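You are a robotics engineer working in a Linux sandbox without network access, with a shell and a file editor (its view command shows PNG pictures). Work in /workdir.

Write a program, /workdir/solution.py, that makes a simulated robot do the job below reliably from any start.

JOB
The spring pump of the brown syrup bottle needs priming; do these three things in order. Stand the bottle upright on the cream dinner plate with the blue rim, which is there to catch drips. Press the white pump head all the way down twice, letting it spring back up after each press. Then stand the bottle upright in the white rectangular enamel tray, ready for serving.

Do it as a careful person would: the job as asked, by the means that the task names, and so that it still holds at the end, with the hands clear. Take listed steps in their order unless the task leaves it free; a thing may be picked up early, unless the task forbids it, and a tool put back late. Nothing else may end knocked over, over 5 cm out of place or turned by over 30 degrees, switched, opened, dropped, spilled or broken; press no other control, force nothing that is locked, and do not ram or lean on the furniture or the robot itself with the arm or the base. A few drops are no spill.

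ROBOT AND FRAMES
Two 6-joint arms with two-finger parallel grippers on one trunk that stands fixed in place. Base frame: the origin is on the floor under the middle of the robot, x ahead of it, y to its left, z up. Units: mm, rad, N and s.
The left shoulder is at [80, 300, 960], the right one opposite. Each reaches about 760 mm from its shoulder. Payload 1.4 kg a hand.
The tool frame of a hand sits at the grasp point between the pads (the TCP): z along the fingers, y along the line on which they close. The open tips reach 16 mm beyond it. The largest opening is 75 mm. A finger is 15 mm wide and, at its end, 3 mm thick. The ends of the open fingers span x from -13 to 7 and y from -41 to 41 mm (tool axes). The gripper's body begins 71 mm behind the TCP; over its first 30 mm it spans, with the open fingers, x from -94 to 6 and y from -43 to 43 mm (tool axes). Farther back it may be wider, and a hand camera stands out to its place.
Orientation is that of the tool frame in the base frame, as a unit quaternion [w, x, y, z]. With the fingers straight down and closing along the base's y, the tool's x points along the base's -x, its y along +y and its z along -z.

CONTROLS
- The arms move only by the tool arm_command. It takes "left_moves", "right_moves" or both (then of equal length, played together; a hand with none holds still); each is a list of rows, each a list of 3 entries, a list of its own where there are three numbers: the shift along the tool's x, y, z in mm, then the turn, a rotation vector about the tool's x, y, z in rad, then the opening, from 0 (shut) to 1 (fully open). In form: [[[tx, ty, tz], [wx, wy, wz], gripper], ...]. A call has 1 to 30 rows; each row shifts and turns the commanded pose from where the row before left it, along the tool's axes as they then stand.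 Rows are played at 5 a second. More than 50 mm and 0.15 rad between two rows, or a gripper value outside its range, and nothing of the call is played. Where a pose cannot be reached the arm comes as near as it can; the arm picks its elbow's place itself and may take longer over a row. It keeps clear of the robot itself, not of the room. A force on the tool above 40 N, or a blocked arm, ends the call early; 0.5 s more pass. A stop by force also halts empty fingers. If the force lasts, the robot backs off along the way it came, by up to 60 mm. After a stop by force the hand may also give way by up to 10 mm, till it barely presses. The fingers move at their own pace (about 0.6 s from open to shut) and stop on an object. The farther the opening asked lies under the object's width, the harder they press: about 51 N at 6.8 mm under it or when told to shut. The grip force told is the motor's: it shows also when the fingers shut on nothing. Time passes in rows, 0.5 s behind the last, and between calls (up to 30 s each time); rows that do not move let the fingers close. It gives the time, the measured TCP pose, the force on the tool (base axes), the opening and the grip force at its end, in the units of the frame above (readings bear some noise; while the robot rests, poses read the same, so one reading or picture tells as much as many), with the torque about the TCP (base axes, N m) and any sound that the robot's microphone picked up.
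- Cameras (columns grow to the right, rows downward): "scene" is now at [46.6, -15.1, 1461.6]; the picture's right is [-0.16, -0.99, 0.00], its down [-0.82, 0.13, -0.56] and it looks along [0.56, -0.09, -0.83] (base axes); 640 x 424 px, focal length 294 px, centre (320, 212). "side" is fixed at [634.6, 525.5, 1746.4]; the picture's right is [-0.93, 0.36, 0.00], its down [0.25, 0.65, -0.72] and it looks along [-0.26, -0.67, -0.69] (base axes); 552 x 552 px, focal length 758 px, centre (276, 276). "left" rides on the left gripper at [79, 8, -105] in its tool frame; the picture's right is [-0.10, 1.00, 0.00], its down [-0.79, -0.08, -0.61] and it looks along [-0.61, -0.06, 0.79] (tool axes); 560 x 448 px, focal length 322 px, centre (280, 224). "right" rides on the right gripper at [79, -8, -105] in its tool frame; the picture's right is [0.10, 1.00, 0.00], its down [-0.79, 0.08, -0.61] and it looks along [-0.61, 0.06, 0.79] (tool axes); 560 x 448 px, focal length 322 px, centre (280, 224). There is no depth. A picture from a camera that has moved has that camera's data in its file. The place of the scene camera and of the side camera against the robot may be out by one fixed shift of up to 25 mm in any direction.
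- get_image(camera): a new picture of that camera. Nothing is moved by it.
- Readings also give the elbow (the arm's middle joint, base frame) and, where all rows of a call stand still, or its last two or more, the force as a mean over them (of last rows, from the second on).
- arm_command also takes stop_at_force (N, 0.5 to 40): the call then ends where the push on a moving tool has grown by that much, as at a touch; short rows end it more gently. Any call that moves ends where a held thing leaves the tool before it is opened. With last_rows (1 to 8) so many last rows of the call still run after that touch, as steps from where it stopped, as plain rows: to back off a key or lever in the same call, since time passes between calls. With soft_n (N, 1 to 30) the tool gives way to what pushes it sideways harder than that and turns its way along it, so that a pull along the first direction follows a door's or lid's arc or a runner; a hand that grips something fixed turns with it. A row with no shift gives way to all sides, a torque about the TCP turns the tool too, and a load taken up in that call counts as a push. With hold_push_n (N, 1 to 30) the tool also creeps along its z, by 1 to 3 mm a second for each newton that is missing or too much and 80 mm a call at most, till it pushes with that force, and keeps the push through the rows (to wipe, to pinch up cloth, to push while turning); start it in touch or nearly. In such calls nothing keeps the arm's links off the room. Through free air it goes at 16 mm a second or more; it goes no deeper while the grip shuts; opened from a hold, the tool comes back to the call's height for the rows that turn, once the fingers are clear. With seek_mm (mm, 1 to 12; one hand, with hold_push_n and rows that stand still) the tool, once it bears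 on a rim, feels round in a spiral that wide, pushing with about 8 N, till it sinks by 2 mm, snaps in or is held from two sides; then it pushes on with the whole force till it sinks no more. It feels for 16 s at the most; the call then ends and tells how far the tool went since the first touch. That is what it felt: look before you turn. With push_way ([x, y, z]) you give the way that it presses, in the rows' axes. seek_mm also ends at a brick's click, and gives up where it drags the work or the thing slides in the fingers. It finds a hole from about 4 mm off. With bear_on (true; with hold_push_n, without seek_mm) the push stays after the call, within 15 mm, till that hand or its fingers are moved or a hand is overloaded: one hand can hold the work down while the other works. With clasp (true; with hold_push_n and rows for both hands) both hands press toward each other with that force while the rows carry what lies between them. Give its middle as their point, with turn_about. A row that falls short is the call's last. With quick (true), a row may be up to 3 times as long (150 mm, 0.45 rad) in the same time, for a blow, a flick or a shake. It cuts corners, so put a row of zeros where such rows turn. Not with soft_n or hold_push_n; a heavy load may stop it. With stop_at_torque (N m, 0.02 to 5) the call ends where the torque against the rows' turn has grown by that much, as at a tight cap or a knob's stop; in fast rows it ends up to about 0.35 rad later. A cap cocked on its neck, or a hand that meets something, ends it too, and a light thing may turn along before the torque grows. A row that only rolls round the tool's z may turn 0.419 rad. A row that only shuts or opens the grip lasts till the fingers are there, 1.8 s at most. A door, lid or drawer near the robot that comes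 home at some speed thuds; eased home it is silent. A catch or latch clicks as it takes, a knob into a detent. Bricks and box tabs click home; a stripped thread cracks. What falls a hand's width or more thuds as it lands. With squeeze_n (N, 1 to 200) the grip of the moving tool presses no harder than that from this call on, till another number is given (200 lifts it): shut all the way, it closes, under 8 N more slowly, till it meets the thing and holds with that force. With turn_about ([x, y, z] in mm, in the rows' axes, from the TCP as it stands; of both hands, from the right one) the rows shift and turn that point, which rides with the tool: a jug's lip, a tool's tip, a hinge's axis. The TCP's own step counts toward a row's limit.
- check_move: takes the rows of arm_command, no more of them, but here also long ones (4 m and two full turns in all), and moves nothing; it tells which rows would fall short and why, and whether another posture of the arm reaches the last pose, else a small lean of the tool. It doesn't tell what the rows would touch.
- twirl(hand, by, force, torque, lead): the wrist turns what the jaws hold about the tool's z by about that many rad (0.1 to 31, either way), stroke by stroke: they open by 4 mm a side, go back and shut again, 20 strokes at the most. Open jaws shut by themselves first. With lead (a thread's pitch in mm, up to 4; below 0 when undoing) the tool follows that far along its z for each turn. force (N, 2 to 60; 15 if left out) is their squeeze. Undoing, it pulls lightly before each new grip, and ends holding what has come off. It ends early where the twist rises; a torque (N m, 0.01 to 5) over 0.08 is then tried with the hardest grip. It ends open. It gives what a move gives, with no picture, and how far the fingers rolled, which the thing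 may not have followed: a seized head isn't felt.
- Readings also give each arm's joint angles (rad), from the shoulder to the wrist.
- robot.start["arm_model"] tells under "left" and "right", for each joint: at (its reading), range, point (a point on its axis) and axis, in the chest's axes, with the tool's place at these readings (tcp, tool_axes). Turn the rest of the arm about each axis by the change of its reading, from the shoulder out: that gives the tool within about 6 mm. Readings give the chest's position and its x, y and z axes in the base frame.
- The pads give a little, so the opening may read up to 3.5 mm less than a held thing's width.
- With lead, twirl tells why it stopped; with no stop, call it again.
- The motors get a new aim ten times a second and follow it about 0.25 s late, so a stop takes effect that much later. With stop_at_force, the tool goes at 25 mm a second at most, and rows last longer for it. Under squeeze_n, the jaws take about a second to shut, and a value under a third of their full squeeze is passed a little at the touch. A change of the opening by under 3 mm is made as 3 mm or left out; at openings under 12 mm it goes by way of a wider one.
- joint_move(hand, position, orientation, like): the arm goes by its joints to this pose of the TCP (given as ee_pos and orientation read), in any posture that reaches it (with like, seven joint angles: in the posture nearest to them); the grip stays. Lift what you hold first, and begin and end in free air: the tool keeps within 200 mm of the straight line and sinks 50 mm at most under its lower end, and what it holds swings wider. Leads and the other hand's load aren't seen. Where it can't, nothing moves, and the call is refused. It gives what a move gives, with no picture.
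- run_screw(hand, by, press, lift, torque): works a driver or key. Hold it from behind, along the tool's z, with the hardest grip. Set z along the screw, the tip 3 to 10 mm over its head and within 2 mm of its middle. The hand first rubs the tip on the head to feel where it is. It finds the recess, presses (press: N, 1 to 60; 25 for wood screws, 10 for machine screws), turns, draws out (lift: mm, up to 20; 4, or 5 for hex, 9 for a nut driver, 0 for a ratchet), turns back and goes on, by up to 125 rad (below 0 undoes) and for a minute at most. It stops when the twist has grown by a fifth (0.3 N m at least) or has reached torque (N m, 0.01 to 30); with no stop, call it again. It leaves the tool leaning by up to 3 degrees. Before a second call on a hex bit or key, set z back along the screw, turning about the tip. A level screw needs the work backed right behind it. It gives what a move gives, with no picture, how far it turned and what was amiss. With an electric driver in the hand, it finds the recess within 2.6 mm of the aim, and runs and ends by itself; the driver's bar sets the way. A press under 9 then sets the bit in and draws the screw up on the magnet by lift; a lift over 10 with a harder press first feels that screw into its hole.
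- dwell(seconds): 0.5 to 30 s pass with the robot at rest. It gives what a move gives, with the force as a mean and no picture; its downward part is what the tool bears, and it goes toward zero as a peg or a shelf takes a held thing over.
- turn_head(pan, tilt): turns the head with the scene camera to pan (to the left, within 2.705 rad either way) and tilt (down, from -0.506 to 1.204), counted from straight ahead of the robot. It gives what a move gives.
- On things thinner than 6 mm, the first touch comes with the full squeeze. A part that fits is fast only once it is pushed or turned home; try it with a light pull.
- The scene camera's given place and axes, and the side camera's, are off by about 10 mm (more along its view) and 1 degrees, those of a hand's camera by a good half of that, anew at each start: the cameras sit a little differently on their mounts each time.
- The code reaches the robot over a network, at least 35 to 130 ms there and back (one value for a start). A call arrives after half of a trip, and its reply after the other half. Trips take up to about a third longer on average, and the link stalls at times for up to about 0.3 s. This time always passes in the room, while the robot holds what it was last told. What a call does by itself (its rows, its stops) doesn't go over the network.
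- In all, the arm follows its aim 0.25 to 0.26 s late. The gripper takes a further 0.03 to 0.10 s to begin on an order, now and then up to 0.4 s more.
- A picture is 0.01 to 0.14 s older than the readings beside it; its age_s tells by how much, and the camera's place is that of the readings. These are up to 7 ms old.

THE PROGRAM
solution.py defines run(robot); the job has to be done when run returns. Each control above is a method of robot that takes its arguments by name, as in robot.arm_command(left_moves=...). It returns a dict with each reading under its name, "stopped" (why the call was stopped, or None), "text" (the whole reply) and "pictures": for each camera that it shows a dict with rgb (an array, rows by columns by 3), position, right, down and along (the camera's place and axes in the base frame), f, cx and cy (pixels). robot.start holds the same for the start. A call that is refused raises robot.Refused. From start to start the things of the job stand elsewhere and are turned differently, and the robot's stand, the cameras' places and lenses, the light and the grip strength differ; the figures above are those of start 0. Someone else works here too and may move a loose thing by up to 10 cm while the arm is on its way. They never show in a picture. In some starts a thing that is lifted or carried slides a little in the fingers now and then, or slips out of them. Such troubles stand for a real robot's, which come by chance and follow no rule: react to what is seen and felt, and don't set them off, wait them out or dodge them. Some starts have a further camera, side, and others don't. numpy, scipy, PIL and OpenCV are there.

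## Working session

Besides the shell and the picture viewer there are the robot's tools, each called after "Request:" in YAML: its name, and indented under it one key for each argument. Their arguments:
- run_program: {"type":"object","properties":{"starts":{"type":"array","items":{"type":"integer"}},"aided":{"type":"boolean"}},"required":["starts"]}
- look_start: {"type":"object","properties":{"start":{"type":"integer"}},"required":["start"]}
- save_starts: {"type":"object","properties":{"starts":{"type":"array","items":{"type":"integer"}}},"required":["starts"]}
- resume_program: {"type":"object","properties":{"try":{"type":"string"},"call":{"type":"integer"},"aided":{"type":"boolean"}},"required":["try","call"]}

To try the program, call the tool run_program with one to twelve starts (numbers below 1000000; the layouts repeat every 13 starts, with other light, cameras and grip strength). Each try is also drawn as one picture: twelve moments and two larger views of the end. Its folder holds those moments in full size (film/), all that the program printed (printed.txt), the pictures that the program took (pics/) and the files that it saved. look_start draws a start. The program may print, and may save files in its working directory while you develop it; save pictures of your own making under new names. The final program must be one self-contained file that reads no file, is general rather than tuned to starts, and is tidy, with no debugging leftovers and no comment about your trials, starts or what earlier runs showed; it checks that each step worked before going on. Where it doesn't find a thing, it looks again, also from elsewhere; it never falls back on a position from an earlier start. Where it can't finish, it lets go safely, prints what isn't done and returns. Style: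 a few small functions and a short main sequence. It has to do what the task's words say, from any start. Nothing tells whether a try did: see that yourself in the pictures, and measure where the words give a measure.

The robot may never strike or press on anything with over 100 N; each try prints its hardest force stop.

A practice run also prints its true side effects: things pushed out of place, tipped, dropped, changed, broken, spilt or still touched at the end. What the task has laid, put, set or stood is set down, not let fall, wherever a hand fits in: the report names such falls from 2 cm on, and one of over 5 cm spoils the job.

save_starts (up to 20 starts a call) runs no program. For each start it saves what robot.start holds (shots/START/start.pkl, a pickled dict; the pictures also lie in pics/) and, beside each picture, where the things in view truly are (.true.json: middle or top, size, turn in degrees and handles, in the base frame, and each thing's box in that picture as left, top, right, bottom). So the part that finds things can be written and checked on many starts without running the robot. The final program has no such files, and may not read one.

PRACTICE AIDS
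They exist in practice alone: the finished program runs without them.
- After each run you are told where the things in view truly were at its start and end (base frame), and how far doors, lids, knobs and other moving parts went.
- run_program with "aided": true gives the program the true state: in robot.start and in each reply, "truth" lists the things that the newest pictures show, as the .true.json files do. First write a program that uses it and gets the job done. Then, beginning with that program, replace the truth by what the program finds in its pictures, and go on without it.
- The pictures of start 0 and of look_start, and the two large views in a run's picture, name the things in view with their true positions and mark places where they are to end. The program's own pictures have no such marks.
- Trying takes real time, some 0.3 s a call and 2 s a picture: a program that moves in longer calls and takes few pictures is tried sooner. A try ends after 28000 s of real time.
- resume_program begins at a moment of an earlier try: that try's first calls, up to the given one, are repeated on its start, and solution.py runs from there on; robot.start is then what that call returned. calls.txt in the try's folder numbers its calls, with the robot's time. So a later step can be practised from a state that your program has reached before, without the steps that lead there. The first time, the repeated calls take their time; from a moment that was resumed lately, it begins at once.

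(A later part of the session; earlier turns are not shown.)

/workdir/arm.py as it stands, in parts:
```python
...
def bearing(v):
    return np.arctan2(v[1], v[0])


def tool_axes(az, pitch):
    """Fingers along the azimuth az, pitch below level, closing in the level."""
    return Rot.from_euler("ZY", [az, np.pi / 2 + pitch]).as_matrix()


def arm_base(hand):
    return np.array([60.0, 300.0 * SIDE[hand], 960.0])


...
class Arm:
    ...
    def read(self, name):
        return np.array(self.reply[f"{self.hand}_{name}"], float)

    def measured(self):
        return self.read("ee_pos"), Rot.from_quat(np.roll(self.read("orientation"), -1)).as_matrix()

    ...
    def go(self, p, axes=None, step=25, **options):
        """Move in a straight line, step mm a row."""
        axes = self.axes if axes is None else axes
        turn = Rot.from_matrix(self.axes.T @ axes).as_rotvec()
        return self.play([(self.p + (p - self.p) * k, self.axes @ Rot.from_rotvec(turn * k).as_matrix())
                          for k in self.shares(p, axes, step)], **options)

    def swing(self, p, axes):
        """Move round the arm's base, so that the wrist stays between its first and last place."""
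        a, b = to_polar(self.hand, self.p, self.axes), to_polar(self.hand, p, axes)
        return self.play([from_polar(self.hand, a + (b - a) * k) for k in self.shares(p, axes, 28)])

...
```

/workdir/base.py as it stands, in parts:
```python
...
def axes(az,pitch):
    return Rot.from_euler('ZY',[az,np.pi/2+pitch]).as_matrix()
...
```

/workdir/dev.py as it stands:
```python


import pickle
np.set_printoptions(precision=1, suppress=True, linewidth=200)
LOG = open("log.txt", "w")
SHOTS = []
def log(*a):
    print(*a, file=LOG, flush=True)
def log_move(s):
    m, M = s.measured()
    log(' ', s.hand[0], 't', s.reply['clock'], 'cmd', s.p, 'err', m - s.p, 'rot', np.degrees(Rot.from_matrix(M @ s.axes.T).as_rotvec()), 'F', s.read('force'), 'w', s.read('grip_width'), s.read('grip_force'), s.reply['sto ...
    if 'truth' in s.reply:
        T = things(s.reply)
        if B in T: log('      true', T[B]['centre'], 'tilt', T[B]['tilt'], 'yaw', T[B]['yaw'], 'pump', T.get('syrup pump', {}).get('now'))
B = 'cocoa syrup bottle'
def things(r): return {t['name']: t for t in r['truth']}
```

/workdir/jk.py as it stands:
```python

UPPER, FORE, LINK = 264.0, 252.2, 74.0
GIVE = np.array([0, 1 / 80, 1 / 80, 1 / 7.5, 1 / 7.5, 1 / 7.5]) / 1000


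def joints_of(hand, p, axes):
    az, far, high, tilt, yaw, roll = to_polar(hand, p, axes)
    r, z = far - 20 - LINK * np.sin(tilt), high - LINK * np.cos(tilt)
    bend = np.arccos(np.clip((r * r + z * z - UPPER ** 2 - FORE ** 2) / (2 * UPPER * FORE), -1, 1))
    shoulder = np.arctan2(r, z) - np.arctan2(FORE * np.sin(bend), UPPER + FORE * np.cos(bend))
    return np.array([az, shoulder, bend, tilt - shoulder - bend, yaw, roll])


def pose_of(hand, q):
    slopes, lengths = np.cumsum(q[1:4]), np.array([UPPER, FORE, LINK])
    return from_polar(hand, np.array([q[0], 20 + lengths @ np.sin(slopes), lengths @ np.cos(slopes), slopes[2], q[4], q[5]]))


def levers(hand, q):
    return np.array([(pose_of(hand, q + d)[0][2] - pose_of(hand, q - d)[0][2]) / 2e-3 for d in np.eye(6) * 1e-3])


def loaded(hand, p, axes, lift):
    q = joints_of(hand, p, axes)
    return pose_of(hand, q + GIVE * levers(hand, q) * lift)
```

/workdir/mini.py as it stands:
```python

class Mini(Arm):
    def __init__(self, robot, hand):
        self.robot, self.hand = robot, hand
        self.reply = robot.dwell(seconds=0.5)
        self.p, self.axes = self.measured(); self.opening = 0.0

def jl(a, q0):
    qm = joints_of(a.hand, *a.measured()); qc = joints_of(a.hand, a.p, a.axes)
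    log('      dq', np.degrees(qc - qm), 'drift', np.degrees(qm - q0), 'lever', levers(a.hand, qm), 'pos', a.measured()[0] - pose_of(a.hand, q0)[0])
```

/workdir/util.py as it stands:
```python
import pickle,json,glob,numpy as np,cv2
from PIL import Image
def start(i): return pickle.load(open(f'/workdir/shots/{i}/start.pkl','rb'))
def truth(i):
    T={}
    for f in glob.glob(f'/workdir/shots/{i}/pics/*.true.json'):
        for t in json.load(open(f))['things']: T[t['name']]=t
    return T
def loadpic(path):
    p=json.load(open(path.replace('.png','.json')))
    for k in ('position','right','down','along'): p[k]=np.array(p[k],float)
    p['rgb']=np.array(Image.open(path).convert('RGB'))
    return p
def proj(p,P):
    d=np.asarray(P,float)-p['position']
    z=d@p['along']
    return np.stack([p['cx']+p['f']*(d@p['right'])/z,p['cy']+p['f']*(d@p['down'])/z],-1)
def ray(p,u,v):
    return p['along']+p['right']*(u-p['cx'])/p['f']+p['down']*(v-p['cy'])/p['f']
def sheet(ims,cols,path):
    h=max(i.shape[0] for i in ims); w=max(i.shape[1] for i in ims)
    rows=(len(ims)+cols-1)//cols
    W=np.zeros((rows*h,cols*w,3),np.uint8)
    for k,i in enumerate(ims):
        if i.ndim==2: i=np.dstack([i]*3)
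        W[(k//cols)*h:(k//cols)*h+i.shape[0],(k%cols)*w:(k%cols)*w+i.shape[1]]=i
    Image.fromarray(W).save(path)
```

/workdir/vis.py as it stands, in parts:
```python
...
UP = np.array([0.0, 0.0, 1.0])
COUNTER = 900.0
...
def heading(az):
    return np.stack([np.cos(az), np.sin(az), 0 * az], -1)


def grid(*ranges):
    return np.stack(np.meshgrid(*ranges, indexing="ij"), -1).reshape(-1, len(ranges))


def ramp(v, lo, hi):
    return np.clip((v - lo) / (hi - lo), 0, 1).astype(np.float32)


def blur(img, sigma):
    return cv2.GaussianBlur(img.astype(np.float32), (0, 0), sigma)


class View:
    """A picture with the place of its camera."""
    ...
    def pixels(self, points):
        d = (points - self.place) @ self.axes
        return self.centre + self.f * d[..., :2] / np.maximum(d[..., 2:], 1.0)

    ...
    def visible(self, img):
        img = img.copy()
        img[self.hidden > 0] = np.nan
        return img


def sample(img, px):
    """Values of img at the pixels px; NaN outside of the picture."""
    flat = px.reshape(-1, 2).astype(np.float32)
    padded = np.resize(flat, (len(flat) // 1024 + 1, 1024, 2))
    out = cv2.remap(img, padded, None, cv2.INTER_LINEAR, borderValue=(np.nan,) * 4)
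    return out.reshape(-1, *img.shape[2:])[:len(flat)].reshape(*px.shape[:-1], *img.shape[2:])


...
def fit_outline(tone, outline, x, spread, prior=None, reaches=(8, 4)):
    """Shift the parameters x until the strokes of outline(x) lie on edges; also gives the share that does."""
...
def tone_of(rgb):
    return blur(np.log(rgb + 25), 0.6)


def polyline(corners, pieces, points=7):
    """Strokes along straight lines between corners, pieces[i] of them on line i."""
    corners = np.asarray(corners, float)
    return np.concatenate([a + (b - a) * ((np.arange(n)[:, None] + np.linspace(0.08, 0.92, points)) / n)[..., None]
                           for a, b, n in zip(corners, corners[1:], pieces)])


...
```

```bash
cd /workdir && for s in 8 2 4; do echo == $s; awk '/^pitch|^sight|^q/{print} /^q/{f=1} f&&/^  r/{printf "%s |", substr($0,1,170)} f&&/true/{printf " %s\n", $0} f&&/^F/{print}' runs/011_start$s/log.txt | sed 's/  */ /g'; done
```

```text
== 8
pitch 40.0 D 415.94350577933056
sight [ 74.1 -21. -62.8] sup 0.67 mount 0.79 lean [ 0.3 -3. ]
sight [ 61.4 -37.4 -63.9] sup 0.69 mount 0.79 lean [-0.8 -2.9]
sight [ 39.7 -4.8 -79.4] sup 0.72 mount 0.79 lean [ 0.6 -2.1]
sight [ 12.1 1.5 -70.7] sup 0.69 mount 0.79 lean [ 0.8 -2.1]
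sight [ 9.6 1.9 -71.3] sup 0.68 mount 0.79 lean [ 0.2 -2.4]
sight [ 4. 2.2 -63.9] sup 0.65 mount 0.79 lean [ 0.6 -2. ]
sight [ 7. -1.1 -58.6] sup 0.65 mount 0.79 lean [ 0.2 -1.9]
sight [ 6.7 -1.1 -58.3] sup 0.65 mount 0.79 lean [ 0.3 -2.1]
q [ 0.4 -0.2 1.4 1.1 -0.1 -0. ]
 r t 24.2 cmd [ 384.1 -143.7 1125.1] err [ 7.1 3.2 -9.7] rot [ 1.5 -3.2 0. ] F [2.5 0.7 5.3] w 0.0 41.6 | true [393.0, -144.0, 977.0] tilt 0 yaw -165.0 pump -0.0
F 4 pos [ 5.7 2.1 -5.4]
 r t 27.2 cmd [ 384.1 -143.7 1125.1] err [ 13.4 6. -11.9] rot [ 3.2 -7.5 0.1] F [0.9 0. 8.6] w 0.0 41.7 | true [393.0, -144.0, 977.0] tilt 0 yaw -165.0 pump -0.0
F 8 pos [12. 4.9 -7.6]
 r t 30.1 cmd [ 384.1 -143.7 1125.1] err [ 19.1 9.1 -20.1] rot [ 4.6 -10.4 0.2] F [-0.7 -0.9 10.4] w 0.0 41.3 | true [393.0, -144.0, 977.0] tilt 0 yaw -164.0 pump 2.6
F 11 pos [ 17.7 8. -15.8]
 r t 33.1 cmd [ 384.1 -143.7 1125.1] err [ 30.1 14.4 -22.2] rot [ 6.8 -15.3 0.4] F [-1.3 0.5 10.8] w 0.0 41.3 | true [398.0, -141.0, 980.0] tilt 4 yaw -165.0 pump 4.6
F 14 pos [ 28.7 13.3 -17.9]
 r t 36.7 cmd [ 384.1 -143.7 1125.1] err [ 47.9 22.8 -10.4] rot [ 10.9 -24.9 0.8] F [-1.3 -0.4 1.2] w 0.0 41.9 stopped in row 12 (right hand): the arm was blocked (h | true [388.0, -142.0, 977.0] tilt 0 yaw -159.0 pump -0.0
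F 18 pos [46.5 21.7 -6.1]
 r t 37.8 cmd [ 432. -120.9 1124.7] err [ -4.8 -2.3 -18.2] rot [-1.4 3. -0.1] F [-3.6 -2. -2.9] w 0.0 41.5 | true [388.0, -142.0, 977.0] tilt 0 yaw -159.0 pump -0.0
 r t 39.4 cmd [ 432. -120.9 1144.7] err [ -3.5 -2.7 -19.8] rot [-1.5 3.3 -0.3] F [-3.1 -0.1 -3.2] w 0.0 41.6 | true [388.0, -142.0, 977.0] tilt 0 yaw -159.0 pump -0.0
== 2
pitch 25.0 D 553.810436882513
sight [109.5 0.5 -76.3] sup 0.58 mount 0.71 lean [ 2.2 -4.6]
sight [108. -0.3 -77. ] sup 0.62 mount 0.71 lean [ 2.6 -5.3]
sight [ 43.4 -3.2 -71.2] sup 0.65 mount 0.71 lean [-0.2 -4.8]
sight [ 13.2 -0.9 -67.6] sup 0.53 mount 0.71 lean [ 0.9 -6.1]
sight [ 12.9 -0.6 -68.1] sup 0.56 mount 0.71 lean [ 0.7 -5.6]
sight [-25.6 6.2 -65.4] sup 0.46 mount 0.71 lean [ 3.3 -5.5]
sight [ 44.6 -0.6 -47.7] sup 0.60 mount 0.71 lean [ 3.3 -4.9]
sight [ 16.8 -0.3 -64. ] sup 0.60 mount 0.71 lean [ 0.2 -5.3]
q [ 0.6 0.2 1.2 0.5 -0. 0.1]
 r t 26.5 cmd [ 490.8 28.9 1111.1] err [ 7.2 5.5 -3.6] rot [ 2.5 -4. 0.2] F [4.2 2.4 3.4] w 0.0 44.4 | true [501.0, 35.0, 977.0] tilt 0 yaw 20.0 pump -0.0
F 4 pos [ 9.8 7.7 -5.4]
 r t 29.5 cmd [ 490.8 28.9 1111.1] err [11.5 8.9 -6.2] rot [ 5.3 -7.6 0.1] F [2.2 2. 7.5] w 0.0 43.8 | true [501.0, 35.0, 977.0] tilt 0 yaw 20.0 pump -0.0
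F 8 pos [14.1 11.1 -8. ]
 r t 32.5 cmd [ 490.8 28.9 1111.1] err [14.6 10.3 -8.7] rot [ 8. -11.1 -0. ] F [1.2 1.8 7.6] w 0.0 43.7 | true [502.0, 36.0, 978.0] tilt 1 yaw 20.0 pump 0.9
F 11 pos [ 17.2 12.5 -10.5]
 r t 36.0 cmd [ 490.8 28.9 1111.1] err [20.3 14.6 -2.9] rot [ 12.5 -17. -0.2] F [ 0.2 -0.5 0.6] w 0.0 44.0 stopped in row 12 (right hand): the arm was blocked (hand | true [501.0, 35.0, 977.0] tilt 0 yaw 20.0 pump -0.0
F 14 pos [22.9 16.8 -4.7]
 r t 37.3 cmd [ 511.1 43.5 1118.2] err [ -0.6 -0.5 -13.7] rot [-1.4 1.7 -0. ] F [-2.8 -1.9 -2.4] w 0.0 44.0 | true [501.0, 35.0, 977.0] tilt 0 yaw 20.0 pump -0.0
 r t 38.9 cmd [ 511.1 43.5 1138.2] err [ 0.6 -0.1 -21.8] rot [-1.9 2.5 0.1] F [-0.7 -1.1 -2.6] w 0.0 44.1 | true [501.0, 35.0, 977.0] tilt 0 yaw 20.0 pump -0.0
== 4
pitch 14.999999999999998 D 613.5796606798501
sight [126.2 -4.1 -81.6] sup 0.69 mount 0.72 lean [-1.2 -0.3]
sight [139.9 -3.2 -74.7] sup 0.71 mount 0.72 lean [-3.5 1.1]
sight [-46.9 -37.8 -31. ] sup 0.36 mount 0.72 lean [ 0. -0.9]
```

```bash
cd /workdir
grep -n "" runs/011_start2/calls.txt | sed -n 18,26p; cat > exp3.py <<'E'

def jm(a, p, R):
    a.reply = a.robot.joint_move(hand=a.hand, position=p.tolist(), orientation=np.roll(Rot.from_matrix(R).as_quat(), 1).tolist(), like=a.read('joint angles').tolist())
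    a.p, a.axes = p, R

def step(a, p, R, most, gain=1.0):
    m = a.measured()[0]
    q = joints_of(a.hand, m, R); c = GIVE @ levers(a.hand, q) ** 2
    a.load += gain * (a.z - m[2]) / c
    a.z = m[2] + np.clip(p[2] - m[2], -most, most)
    jm(a, *loaded(a.hand, np.array([p[0], p[1], a.z]), R, a.load))
    m, M = a.measured(); T = things(a.reply).get(B, {})
    log('t', a.reply['clock'], 'load %.1f' % a.load, 'off', m - p, 'rot', np.degrees(Rot.from_matrix(M @ R.T).as_rotvec()), 'F', a.read('force'), T.get('centre'), T.get('tilt'), 'pump', things(a.reply)['syrup pump']['now'], a.reply['stopped'] or '')

def run(robot):
    a = Mini(robot, 'right'); a.load = 0; a.z = a.p[2]
    p0, R0 = a.p.copy() + [3, 2, 0], a.axes.copy()
    try:
        for k in range(22):
            step(a, p0 - 60 * UP, R0, 18)
            if a.reply['stopped'] or a.load < -28: break
        robot.get_image(camera='right')
        for k in range(22):
            step(a, p0 + 10 * UP, R0, 30)
            if a.measured()[0][2] > p0[2] + 3: break
    except robot.Refused as e: log('refused', e)
E
cat vis.py arm.py jk.py dev.py mini.py exp3.py > solution.py
```

```text
18:18 20.9 s get_image
19:19 22.6 s arm_command
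20:20 22.7 s get_image
21:21 23.6 s arm_command
22:22 26.5 s arm_command
23:23 29.5 s arm_command
24:24 32.5 s arm_command
25:25 36.0 s arm_command
26:26 36.1 s get_image
```

Request:
resume_program:
  try: "011_start2"
  call: 21
  aided: true

```text
start 2: the program ran to its end; ended at 52 s after 31 calls; force stops 10, the hardest at 69 N; side effects: syrup bottle tipped; spilled 12 ml or g; something was spilt; picture: runs/012_start2/film.png
truly, at the start (base frame, mm): cocoa syrup bottle middle [501.0, 35.0, 977.0], turned 20.0 degrees; dirty plate middle [606.0, -176.0, 912.0], turned 163.0 degrees; syrup pump middle [509.0, 13.0, 1080.0], slid to -0.0 (shut 0.0, open 16.0); enamel tray middle [494.0, 437.0, 915.0], turned -83.0 degrees; right window cupboard door middle [408.0, -304.0, 504.0], turned to 0.0 degrees (shut 0.0, open 88.0); top kitchen drawer middle [610.0, 573.0, 752.0], slid to 0.0 (shut 0.0, open 432.0); left window cupboard door middle [408.0, 139.0, 503.0], turned to 0.0 degrees (shut 0.0, open 100.0)
truly, at the end (base frame, mm): cocoa syrup bottle middle [598.0, 88.0, 939.0], turned -71.0 degrees; dirty plate middle [606.0, -176.0, 912.0], turned 163.0 degrees; syrup pump middle [698.0, 122.0, 939.0], slid to -0.0 (shut 0.0, open 16.0); enamel tray middle [494.0, 437.0, 915.0], turned -83.0 degrees
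truly, parts that move: syrup pump slides from 0 (shut) to 16 (open) mm: -0 at the start, -0 to 16 on the way, -0 at the end; right window cupboard door turns from 0 (shut) to 88 (open) degrees: 0 at the start, 0 to 0 on the way, 0 at the end; top kitchen drawer slides from 0 (shut) to 432 (open) mm: 0 at the start, 0 to 0 on the way, 0 at the end; left window cupboard door turns from 0 (shut) to 100 (open) degrees: 0 at the start, 0 to 0 on the way, 0 at the end
```

```bash
cd /workdir && cat runs/012_start2/log.txt | cut -c1-220
```

```text
t 25.5 load 0.0 off [ 2.5  1.3 55.5] rot [ 1.3 -1.6 -0.1] F [2.9 2.7 4.6] [501.0, 35.0, 977.0] 0 pump -0.0 
t 26.3 load -1.2 off [ 4.3  2.8 54.6] rot [ 1.9 -2.5 -0. ] F [6.4 3.9 6.1] [501.0, 35.0, 977.0] 0 pump -0.0 
t 27.1 load -2.6 off [ 3.9  3.  53.8] rot [ 1.9 -2.5  0. ] F [3.8 2.5 7.3] [501.0, 35.0, 977.0] 0 pump -0.0 
t 27.9 load -4.1 off [ 4.   2.7 52.8] rot [ 1.8 -2.5 -0. ] F [3.6 3.  8.9] [501.0, 35.0, 977.0] 0 pump 0.0 
t 28.6 load -5.6 off [ 2.6  2.3 50.6] rot [ 1.4 -2.1  0.1] F [4.2 2.8 9.7] [501.0, 35.0, 977.0] 0 pump 1.6 
t 29.4 load -6.9 off [ 1.9  0.8 47.4] rot [ 1.1 -1.7  0. ] F [ 2.5  2.3 10.1] [501.0, 35.0, 977.0] 0 pump 3.3 
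t 30.2 load -8.2 off [ 1.1  0.8 44.2] rot [ 1.1 -1.7  0.2] F [ 2.8  1.6 12.2] [501.0, 35.0, 977.0] 0 pump 5.2 
t 31.0 load -9.5 off [ 1.3  0.4 41.5] rot [ 0.9 -1.6  0. ] F [ 1.3  1.2 12.3] [501.0, 35.0, 977.0] 0 pump 7.2 
t 31.8 load -10.8 off [ 0.8  0.7 38.9] rot [ 0.9 -1.8  0. ] F [ 1.5  1.4 14.2] [501.0, 35.0, 977.0] 0 pump 9.0 
t 32.6 load -12.1 off [-0.4 -0.8 37.1] rot [ 0.8 -1.6 -0. ] F [-0.6  0.1 13.5] [501.0, 35.0, 977.0] 0 pump 10.0 
t 33.4 load -13.5 off [-2.1 -1.3 32.2] rot [ 0.3 -1.   0.1] F [ 0.3  0.3 15.6] [501.0, 35.0, 977.0] 0 pump 11.9 
t 34.2 load -14.7 off [-2.2 -2.2 29.7] rot [ 0.4 -1.1  0.1] F [ 1.9  0.8 18.2] [501.0, 35.0, 977.0] 0 pump 13.7 
t 35.0 load -16.0 off [-2.4 -2.7 24.4] rot [-0.3 -0.5 -0. ] F [ 0.2  2.5 19.9] [501.0, 35.0, 977.0] 0 pump 15.0 
t 35.8 load -17.1 off [-3.5 -2.  20.5] rot [-0.2 -0.6 -0. ] F [-1.1 -0.9 18.2] [501.0, 35.0, 977.0] 0 pump 16.0 
t 36.6 load -18.3 off [-2.5 -2.7 19.7] rot [ 0.1 -1.  -0. ] F [-0.8  0.9 22. ] [501.0, 35.0, 977.0] 0 pump 16.0 
t 37.4 load -19.8 off [-3.  -2.2 18.6] rot [-0.  -0.9  0. ] F [-2.  -1.6 20.4] [501.0, 35.0, 977.0] 0 pump 16.0 
t 38.1 load -21.3 off [ 7.2  4.1 59.4] rot [ 5.5 -7.7 -0.4] F [-4.4 -4.4  2. ] [501.0, 35.0, 977.0] 0 pump -0.0 stopped (right hand): the arm was blocked (hand on something outside); the commanded pose is now the measure
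t 39.3 load -26.3 off [-123.9  -95.5 -204.1] rot [-34.4  44.4   0.4] F [0.7 0.7 1.1] [501.0, 35.0, 977.0] 0 pump -0.0 
t 40.5 load -4.0 off [-136.5 -102.5 -215. ] rot [-30.5  39.3   0.3] F [-0.1  0.3  1.8] [501.0, 35.0, 977.0] 0 pump -0.0 stopped (right hand): the force on the tool passed its limit at 49 N (the readings are from after th
t 41.7 load 0.6 off [-134.6 -101.4 -214.8] rot [-27.7  36.1  -0. ] F [-2.9 -0.8  0.9] [501.0, 35.0, 977.0] 0 pump -0.0 stopped (right hand): the force on the tool passed its limit at 51 N (the readings are from after the
t 42.8 load 3.9 off [-156.9 -114.9 -223.4] rot [-29.   38.8   0.4] F [-6.2 -4.  -1.5] [501.0, 35.0, 977.0] 0 pump -0.0 stopped (right hand): the force on the tool passed its limit at 69 N (the readings are from after the
t 44.0 load 8.4 off [-137.6 -100.  -219.7] rot [-24.7  33.1   0.3] F [-0.5 -0.2  0.1] [501.0, 35.0, 977.0] 0 pump -0.0 stopped (right hand): the force on the tool passed its limit at 56 N (the readings are from after the
t 45.1 load 11.3 off [-135.   -97.9 -219. ] rot [-23.9  32.5  -0.1] F [0.8 0.  1.1] [501.0, 35.0, 977.0] 0 pump -0.0 stopped (right hand): the force on the tool passed its limit at 49 N (the readings are from after the s
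t 46.2 load 14.6 off [-156.1 -112.6 -222. ] rot [-27.3  36.9   0.1] F [-6.8 -5.1 -1. ] [501.0, 35.0, 977.0] 0 pump -0.0 stopped (right hand): the force on the tool passed its limit at 55 N (the readings are from after th
t 47.4 load 18.4 off [-151.8 -109.3 -220.2] rot [-26.3  35.8   0.1] F [-5.3 -3.  -2.2] [501.0, 35.0, 977.0] 0 pump -0.0 stopped (right hand): the force on the tool passed its limit at 51 N (the readings are from after th
t 48.5 load 21.6 off [-146.4 -105.8 -217.4] rot [-25.2  34.5  -0.1] F [-4.5 -2.2 -1.2] [501.0, 35.0, 977.0] 0 pump -0.0 stopped (right hand): the force on the tool passed its limit at 47 N (the readings are from after th
t 49.7 load 24.7 off [-142.9 -102.1 -183.5] rot [-20.8  29.3  -0.1] F [-10.6  -8.3   6.2] [501.0, 35.0, 977.0] 0 pump -0.0 stopped (right hand): the force on the tool passed its limit at 50 N (the readings are from after
t 51.0 load 24.3 off [-126.6  -90.6 -140. ] rot [-13.9  20.3  -0. ] F [-13.3  -8.6   7. ] [501.0, 35.0, 977.0] 0 pump -0.0 stopped (right hand): the force on the tool passed its limit at 45 N (the readings are from after
t 52.2 load 22.9 off [ -2.8  -1.2 180.2] rot [ 32.1 -41.3   0.1] F [0.9 0.9 0.8] [597.0, 89.0, 939.0] 91 pump -0.0 
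```

```bash
cd /workdir
cat > exp3.py <<'E'

def jm(a, p, R):
    a.reply = a.robot.joint_move(hand=a.hand, position=p.tolist(), orientation=np.roll(Rot.from_matrix(R).as_quat(), 1).tolist(), like=a.read('joint angles').tolist())
    a.p, a.axes = p, R

def run(robot):
    a = Mini(robot, 'left')
    for P, pitch in (([590, 210, 900.], 0.95), ([660, 130, 900.], 0.8), ([500, 150, 900.], 1.3)):
        P = np.array(P); az = bearing(P - arm_base('left')); R0 = tool_axes(az, pitch)
        a.swing(P + 120 * UP, R0); a.go(P + 45 * UP, step=10)
        for k in range(12):
            a.go(a.p - 5 * UP, step=5)
            if a.measured()[0][2] - a.p[2] > 10: break
        p0 = a.p + 6 * UP; a.go(p0); q0 = joints_of(a.hand, *a.measured())
        for F in np.arange(2, 37, 1.5):
            try: jm(a, *loaded(a.hand, p0, R0, -F))
            except robot.Refused as e: log('X refused', e); break
            m, M = a.measured()
            log('X', F, 'err', m - a.p, np.linalg.norm(m - a.p).round(), 'rot', np.degrees(Rot.from_matrix(M @ a.axes.T).magnitude()).round(1), 'dq', np.degrees(joints_of(a.hand, a.p, a.axes) - joints_of(a.hand, m, M)), a.read('force'), a.reply['stopped'] or '')
            if a.reply['stopped']: a.p, a.axes = m, M; break
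        a.go(p0 + 5 * UP, R0, step=15); a.go(p0 + 100 * UP)
E
cat vis.py arm.py jk.py dev.py mini.py exp3.py > solution.py
```

```text
(no output)
```

Request:
resume_program:
  try: "005_start2"
  call: 19

```text
start 2: the program ran to its end; ended at 122 s after 99 calls; force stops 0; side effects: syrup bottle is still touched; picture: runs/013_start2/film.png
truly, at the start (base frame, mm): cocoa syrup bottle middle [501.0, 35.0, 977.0], turned 20.0 degrees; dirty plate middle [606.0, -176.0, 912.0], turned 163.0 degrees; syrup pump middle [509.0, 13.0, 1080.0], slid to -0.0 (shut 0.0, open 16.0); enamel tray middle [494.0, 437.0, 915.0], turned -83.0 degrees; right window cupboard door middle [408.0, -304.0, 504.0], turned to 0.0 degrees (shut 0.0, open 88.0); top kitchen drawer middle [610.0, 573.0, 752.0], slid to 0.0 (shut 0.0, open 432.0); left window cupboard door middle [408.0, 139.0, 503.0], turned to 0.0 degrees (shut 0.0, open 100.0)
truly, at the end (base frame, mm): cocoa syrup bottle middle [502.0, 35.0, 977.0], turned 20.0 degrees; dirty plate middle [606.0, -176.0, 912.0], turned 163.0 degrees; syrup pump middle [509.0, 14.0, 1080.0], slid to -0.0 (shut 0.0, open 16.0); enamel tray middle [494.0, 437.0, 915.0], turned -83.0 degrees; white tub middle [800.0, 191.0, 925.0], turned -90.0 degrees; tin of board oil middle [860.0, -100.0, 911.0], turned -90.0 degrees; window cloth middle [799.0, 407.0, 915.0], its own corners [[888.0, 492.0, 911.0], [857.0, 383.0, 901.0], [746.0, 310.0, 902.0], [671.0, 448.0, 901.0]], 38% lying open
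truly, parts that move: syrup pump slides from 0 (shut) to 16 (open) mm: -0 at the start, -0 to -0 on the way, -0 at the end; right window cupboard door turns from 0 (shut) to 88 (open) degrees: 0 at the start, 0 to 0 on the way, 0 at the end; top kitchen drawer slides from 0 (shut) to 432 (open) mm: 0 at the start, 0 to 0 on the way, 0 at the end; left window cupboard door turns from 0 (shut) to 100 (open) degrees: 0 at the start, 0 to 0 on the way, 0 at the end
```

```bash
cd /workdir && grep "^X" runs/013_start2/log.txt | awk '{l[NR]=$0} END{for(i=1;i<=NR;i++) if(i+2>=NR || l[i+1]~/^X 2.0/ || l[i+2]~/^X 2.0/|| l[i+3]~/^X 2.0/) print l[i]}' | cut -c1-220
```

```text
X 27.5 err [142.4 -23.9 112.6] 183.0 rot 36.8 dq [-0.   9.6  7.1 20.1  0.   0. ] [ 1.7 -0.7 23.7] 
X 29.0 err [150.8 -25.7 115.4] 192.0 rot 38.9 dq [ 0.1 10.2  7.3 21.4  0.2  0.1] [ 2.5 -0.9 26. ] 
X 30.5 err [172.7 -29.4 133.5] 220.0 rot 45.1 dq [ 0.  11.7  7.9 25.6  0.1  0.2] [-2.8 -0.4  2.6] stopped (left hand): the arm was blocked (hand on something outside); the commanded pose is now the measured one
X 20.0 err [105.4 -18.6 134. ] 171.0 rot 29.5 dq [-0.5  9.5  6.  14.   1.7 -0.4] [ 1.1  1.3 23.2] 
X 21.5 err [115.6 -21.4 139.6] 183.0 rot 32.1 dq [-0.5 10.3  5.8 15.9  1.7 -0.4] [ 3.2  0.8 24.2] 
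X 23.0 err [134.8 -24.8 155.7] 207.0 rot 37.3 dq [-0.7 11.4  6.5 19.4  1.9 -0.3] [-4.1  1.6  0.4] stopped (left hand): the arm was blocked (hand on something outside); the commanded pose is now the measured one
X 29.0 err [ 48.2 -16.5  87.9] 102.0 rot 16.6 dq [-0.   9.5  5.6  1.6 -0.2 -0.2] [ 0.5  0.5 29.7] 
X 30.5 err [ 51.3 -18.6  91.4] 106.0 rot 17.7 dq [ 0.1 10.1  5.5  2.1 -0.  -0.1] [-2.   0.9 30.3] 
X 32.0 err [ 59.5 -20.5 104.1] 122.0 rot 20.4 dq [-0.1 11.4  6.5  2.6 -0.2 -0.1] [ 0.4 -0.1  2.5] stopped (left hand): the arm was blocked (hand on something outside); the commanded pose is now the measured one
```

```bash
cd /workdir
cat > t_scene0.py <<'E'
exec(open('vis.py').read())
from util import *
ims=[];tops=[]
for i in range(12):
    L=pickle.load(open(f'runs/004_start{i}/log.pkl','rb'))
    e=L[0]; pic=e['pic']; v=View(pic)
    if i==0: print(e.keys(), type(e['truth']))
    xs=np.arange(950,300,-2.5); ys=np.arange(650,-650,-2.5)
    P=grid(xs,ys,[925.]).reshape(len(xs),len(ys),3)
    top=np.nan_to_num(sample(v.rgb,v.pixels(P))).astype(np.uint8)
    tops.append(top); ims.append(pic['rgb'])
sheet(tops,3,'pics/v1.png'); sheet([cv2.resize(i[40:330,60:600],None,fx=1.8,fy=1.8,interpolation=cv2.INTER_CUBIC) for i in (ims[0],ims[5],ims[6],ims[11])],2,'pics/v2.png')
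E
python t_scene0.py
```

```text
dict_keys(['tag', 'cam', 'pic', 'truth', 'r']) <class 'dict'>
```

View /workdir/pics/v1.png

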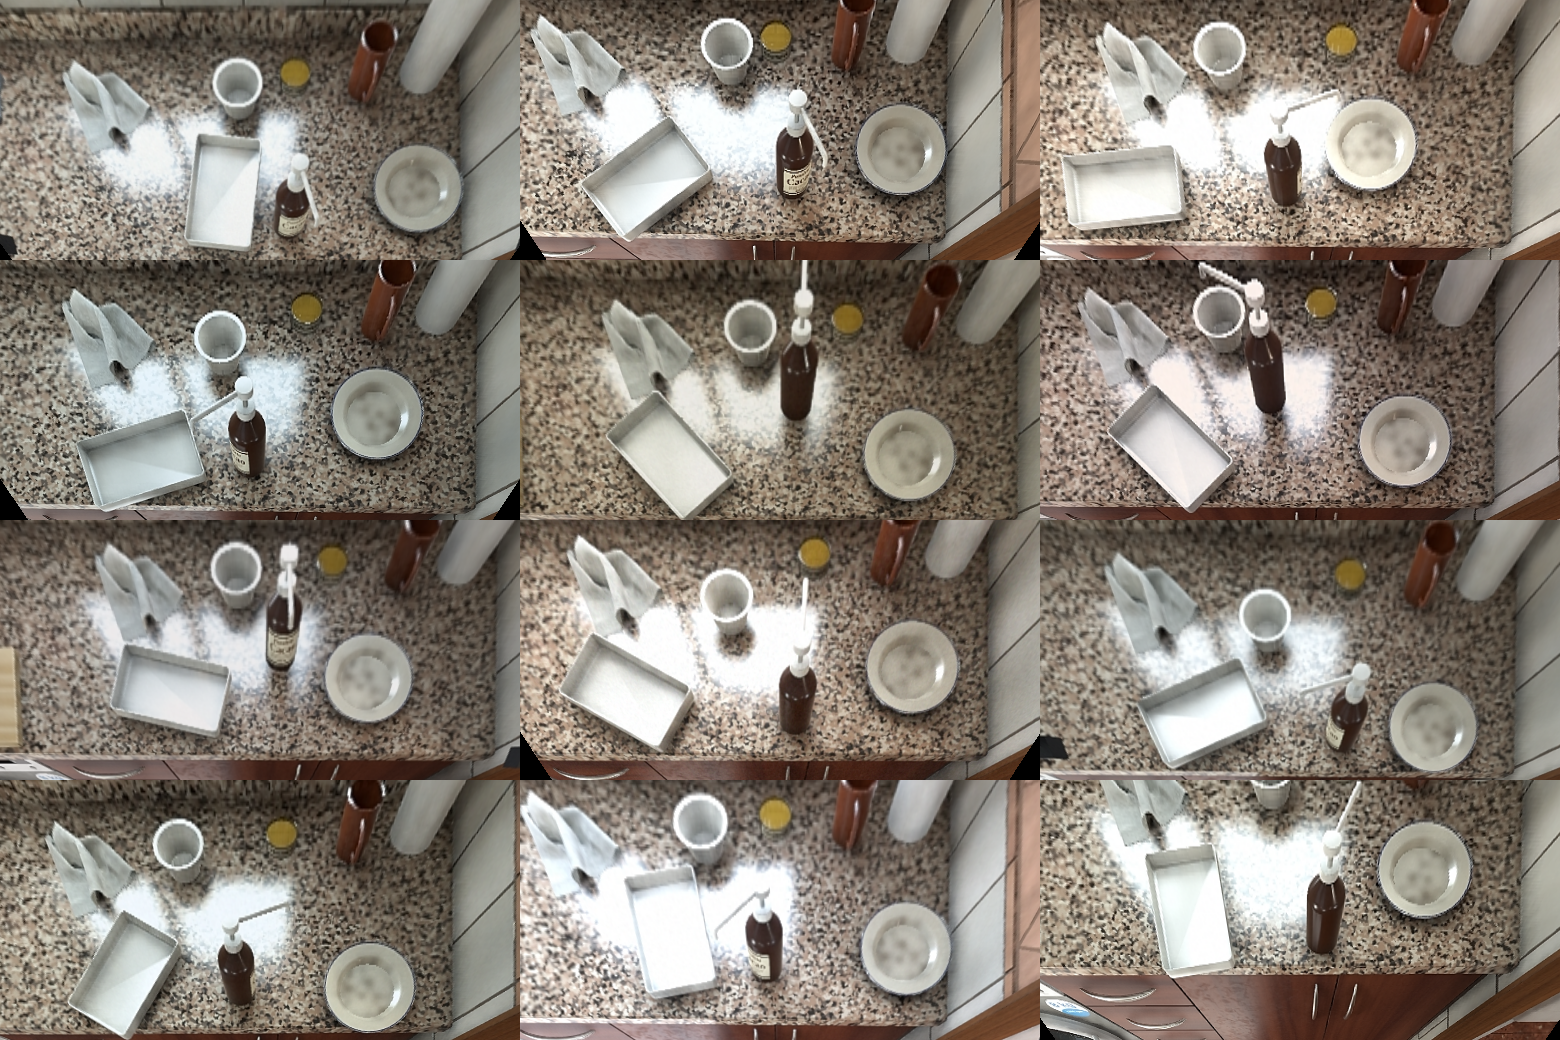

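View /workdir/pics/v2.png

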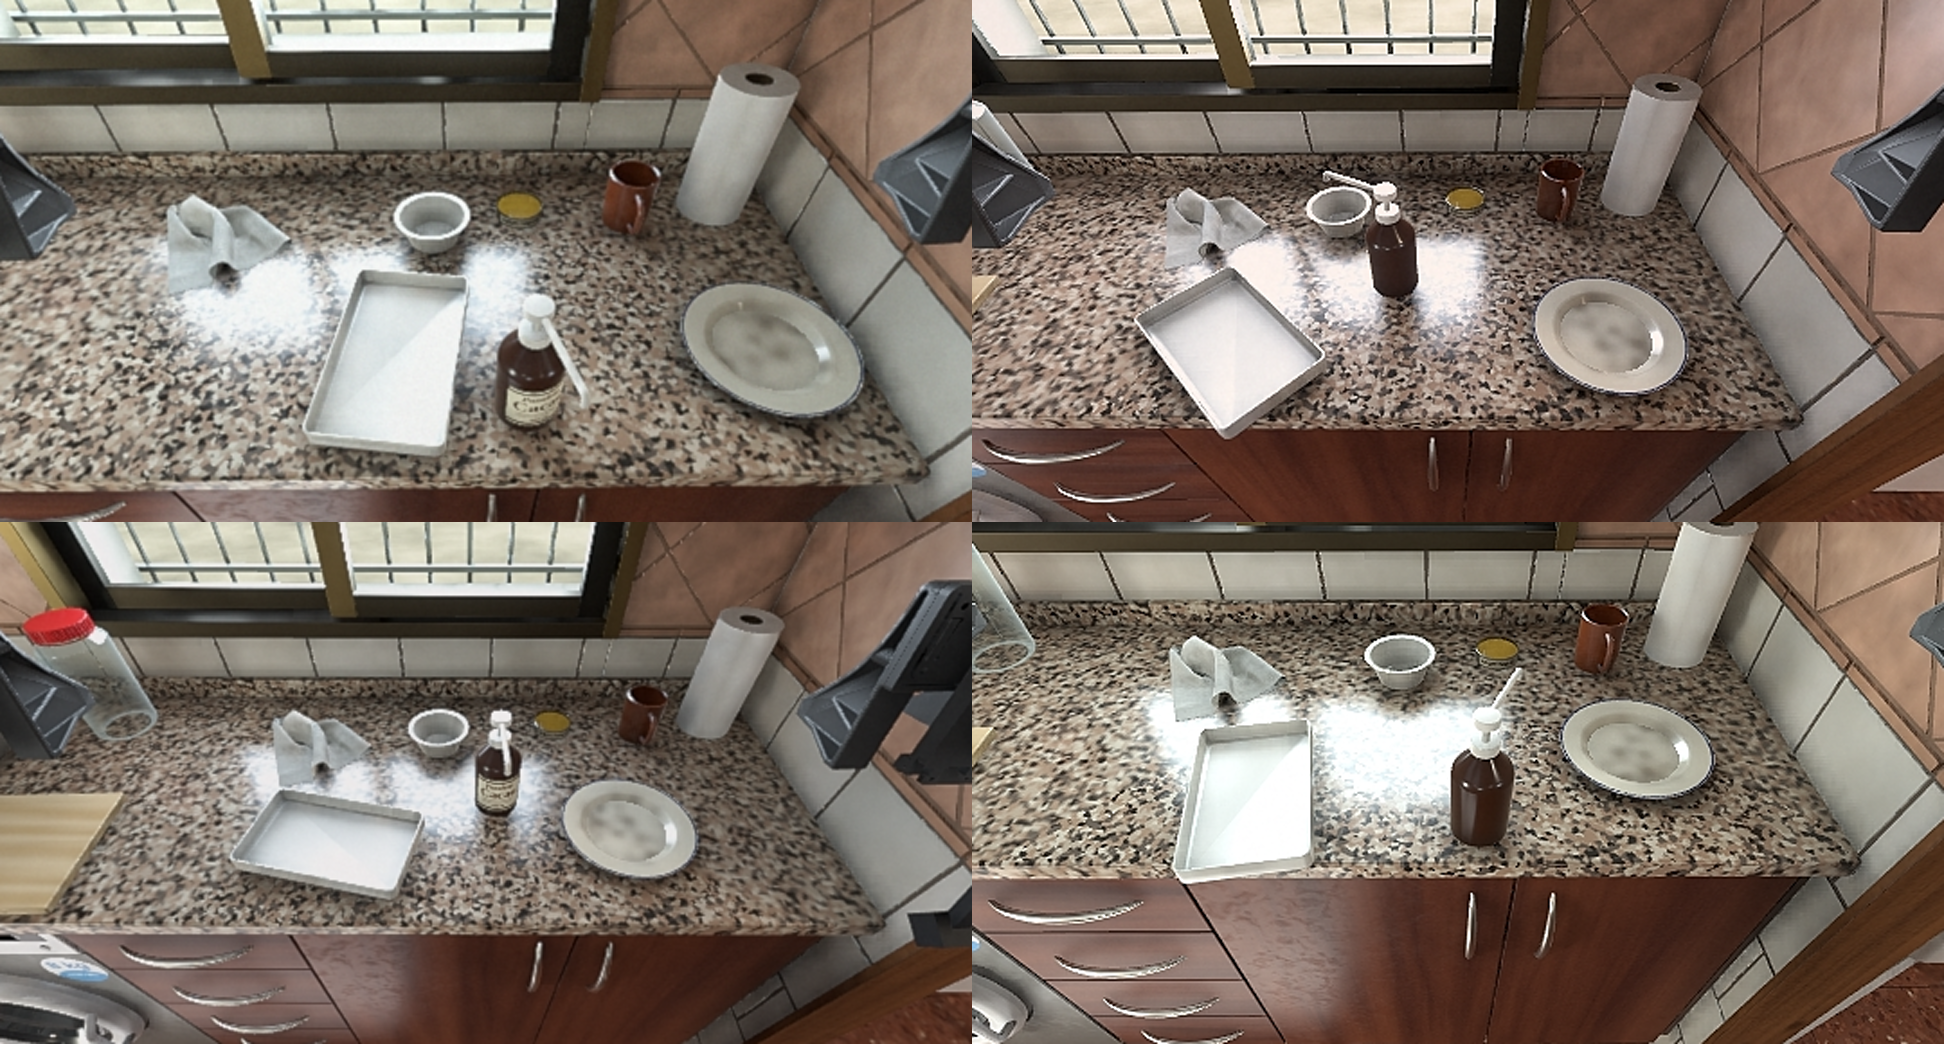

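```bash
cd /workdir
cat > scene.py <<'E'


CELL = 5.0
MAP_X, MAP_Y = np.arange(250, 901, CELL), np.arange(-700, 701, CELL)
MAP = grid(MAP_X, MAP_Y).reshape(len(MAP_X), len(MAP_Y), 2)


class Dish:
    """A shallow dish whose rim is a rectangle with round corners; a plate is all corner."""

    def __init__(self, name, length, width, corner, rim):
        self.name, self.half, self.corner, self.rim = name, np.array([length, width]) / 2 - corner, corner, COUNTER + rim
        self.yaws = np.radians(np.arange(0, 180, 5)) if self.half.any() else [0.0]
        self.middle, self.yaw = None, 0.0

    def beyond(self, offsets, yaw):
        """How far points at these offsets from the middle lie outside of the rim."""
        d = abs(offsets @ [[np.cos(yaw), -np.sin(yaw)], [np.sin(yaw), np.cos(yaw)]]) - self.half
        return np.linalg.norm(np.maximum(d, 0), axis=-1) + np.minimum(d.max(-1), 0) - self.corner

    def strokes(self):
        if not self.half.any():
            return self.corner * heading(polyline([[0], [2 * np.pi]], [20])[..., 0])
        (a, b), c = self.half, self.corner
        two = polyline([(-a, b + c, 0), (a, b + c, 0), (a + c, b, 0), (a + c, -b, 0)], (6, 0, 4))
        return np.concatenate([two, -two])


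def top_view(view, img, height):
    return sample(view.visible(img), view.pixels(np.dstack([MAP, np.full(MAP.shape[:2], height)])))


def roughness(view):
    """How speckled the picture is; about 1 on the counter's stone."""
    grey = blur(np.log(view.rgb.mean(2) + 25), 0.7)
    spread = np.sqrt(blur((grey - blur(grey, 2.0)) ** 2, 1.5))
    return spread / np.nanpercentile(top_view(view, spread, COUNTER), 65)


def dish_guesses(view, dish, count=5):
    """Places and turns at which a plain pale patch has the dish's shape."""
    plain = ramp(roughness(view), 0.75, 0.35) * ramp(blur(view.rgb.min(2), 1.0), 45, 80)
    plain = np.nan_to_num(top_view(view, plain, dish.rim) - 0.5)
    span = np.arange(-190, 191, CELL)
    scores = []
    for yaw in dish.yaws:
        beyond = dish.beyond(grid(span, span), yaw).reshape(len(span), -1)
        inside, around = beyond < -8, abs(beyond - 16) < 10
        scores.append(cv2.filter2D(plain, -1, inside / inside.sum() - around / around.sum(), borderType=0))
    scores = np.array(scores)
    for _ in range(count):
        k, i, j = np.unravel_index(scores.argmax(), scores.shape)
        yield MAP[i, j], dish.yaws[k], scores[k, i, j]
        scores[abs(np.sin(dish.yaws - dish.yaws[k])) < 0.25, max(i - 5, 0):i + 6, max(j - 5, 0):j + 6] = -1


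def fit_dish(view, dish, slack):
    """The dish's rim as x, y, z and yaw, its height free by slack, and how good the find is."""
    def outline(x):
        rim = np.array([x[0], x[1], dish.rim]) + dish.strokes() @ Rot.from_euler("z", x[3]).as_matrix().T * x[2]
        return view.pixels(rim)

    tone, best = view.visible(tone_of(view.rgb)), (None, 0)
    for middle, yaw, score in dish_guesses(view, dish):
        x, support = fit_outline(tone, outline, [*middle, 1, yaw], [6, 6, slack, 0.04 if dish.half.any() else 1e-4],
                                 lambda xs: 0.2 * ((xs[:, 2] - 1) / slack) ** 2, (7, 3))
        best = max(best, (x, support + score, support, score), key=lambda found: found[1])
    return best
E
cat > t_scene.py <<'E'
exec(open('vis.py').read()); exec(open('scene.py').read())
from util import *
import time
np.set_printoptions(precision=2,suppress=True,linewidth=200)
ims=[]
plate=Dish('plate',230,230,115,24); tray=Dish('tray',280,170,12,30)
for i in range(12):
    pic=pickle.load(open(f'runs/004_start{i}/log.pkl','rb'))[0]['pic']; v=View(pic); T=truth(i)
    im=cv2.resize(pic['rgb'],None,fx=2,fy=2,interpolation=cv2.INTER_CUBIC); row=''
    t=time.time()
    for d,n in ((plate,'dirty plate'),(tray,'enamel tray')):
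        x,q,sup,sc=fit_dish(v,d,0.03)
        c=v.place[:2]+(x[:2]-v.place[:2])/x[2]
        row+=f" | err {x[:2]-T[n]['centre'][:2]} scaled {(c-T[n]['centre'][:2]).round()} k {x[2]:.3f} sup {sup:.2f} sc {sc:.2f}"
        if d is tray: row+=' yaw %.1f'%((np.degrees(x[3])-T[n]['yaw']+45)%90-45)
        for s in v.pixels(np.array([x[0],x[1],d.rim])+d.strokes()@Rot.from_euler('z',x[3]).as_matrix().T*x[2]): cv2.polylines(im,[((s*2+.5)*16).astype(np.int32)],False,(255,0,0),1,cv2.LINE_AA,4)
    print(i,row,'%.1fs'%(time.time()-t)); ims.append(im[250:600,200:1120])
sheet(ims,2,'pics/v1.png')
E
python t_scene.py
```

```text
Traceback (most recent call last):
  File "/workdir/t_scene.py", line 12, in <module>
    x,q,sup,sc=fit_dish(v,d,0.03)
               ~~~~~~~~^^^^^^^^^^
  File "<string>", line 64, in fit_dish
  File "<string>", line 54, in dish_guesses
TypeError: unsupported operand type(s) for -: 'list' and 'float'
```

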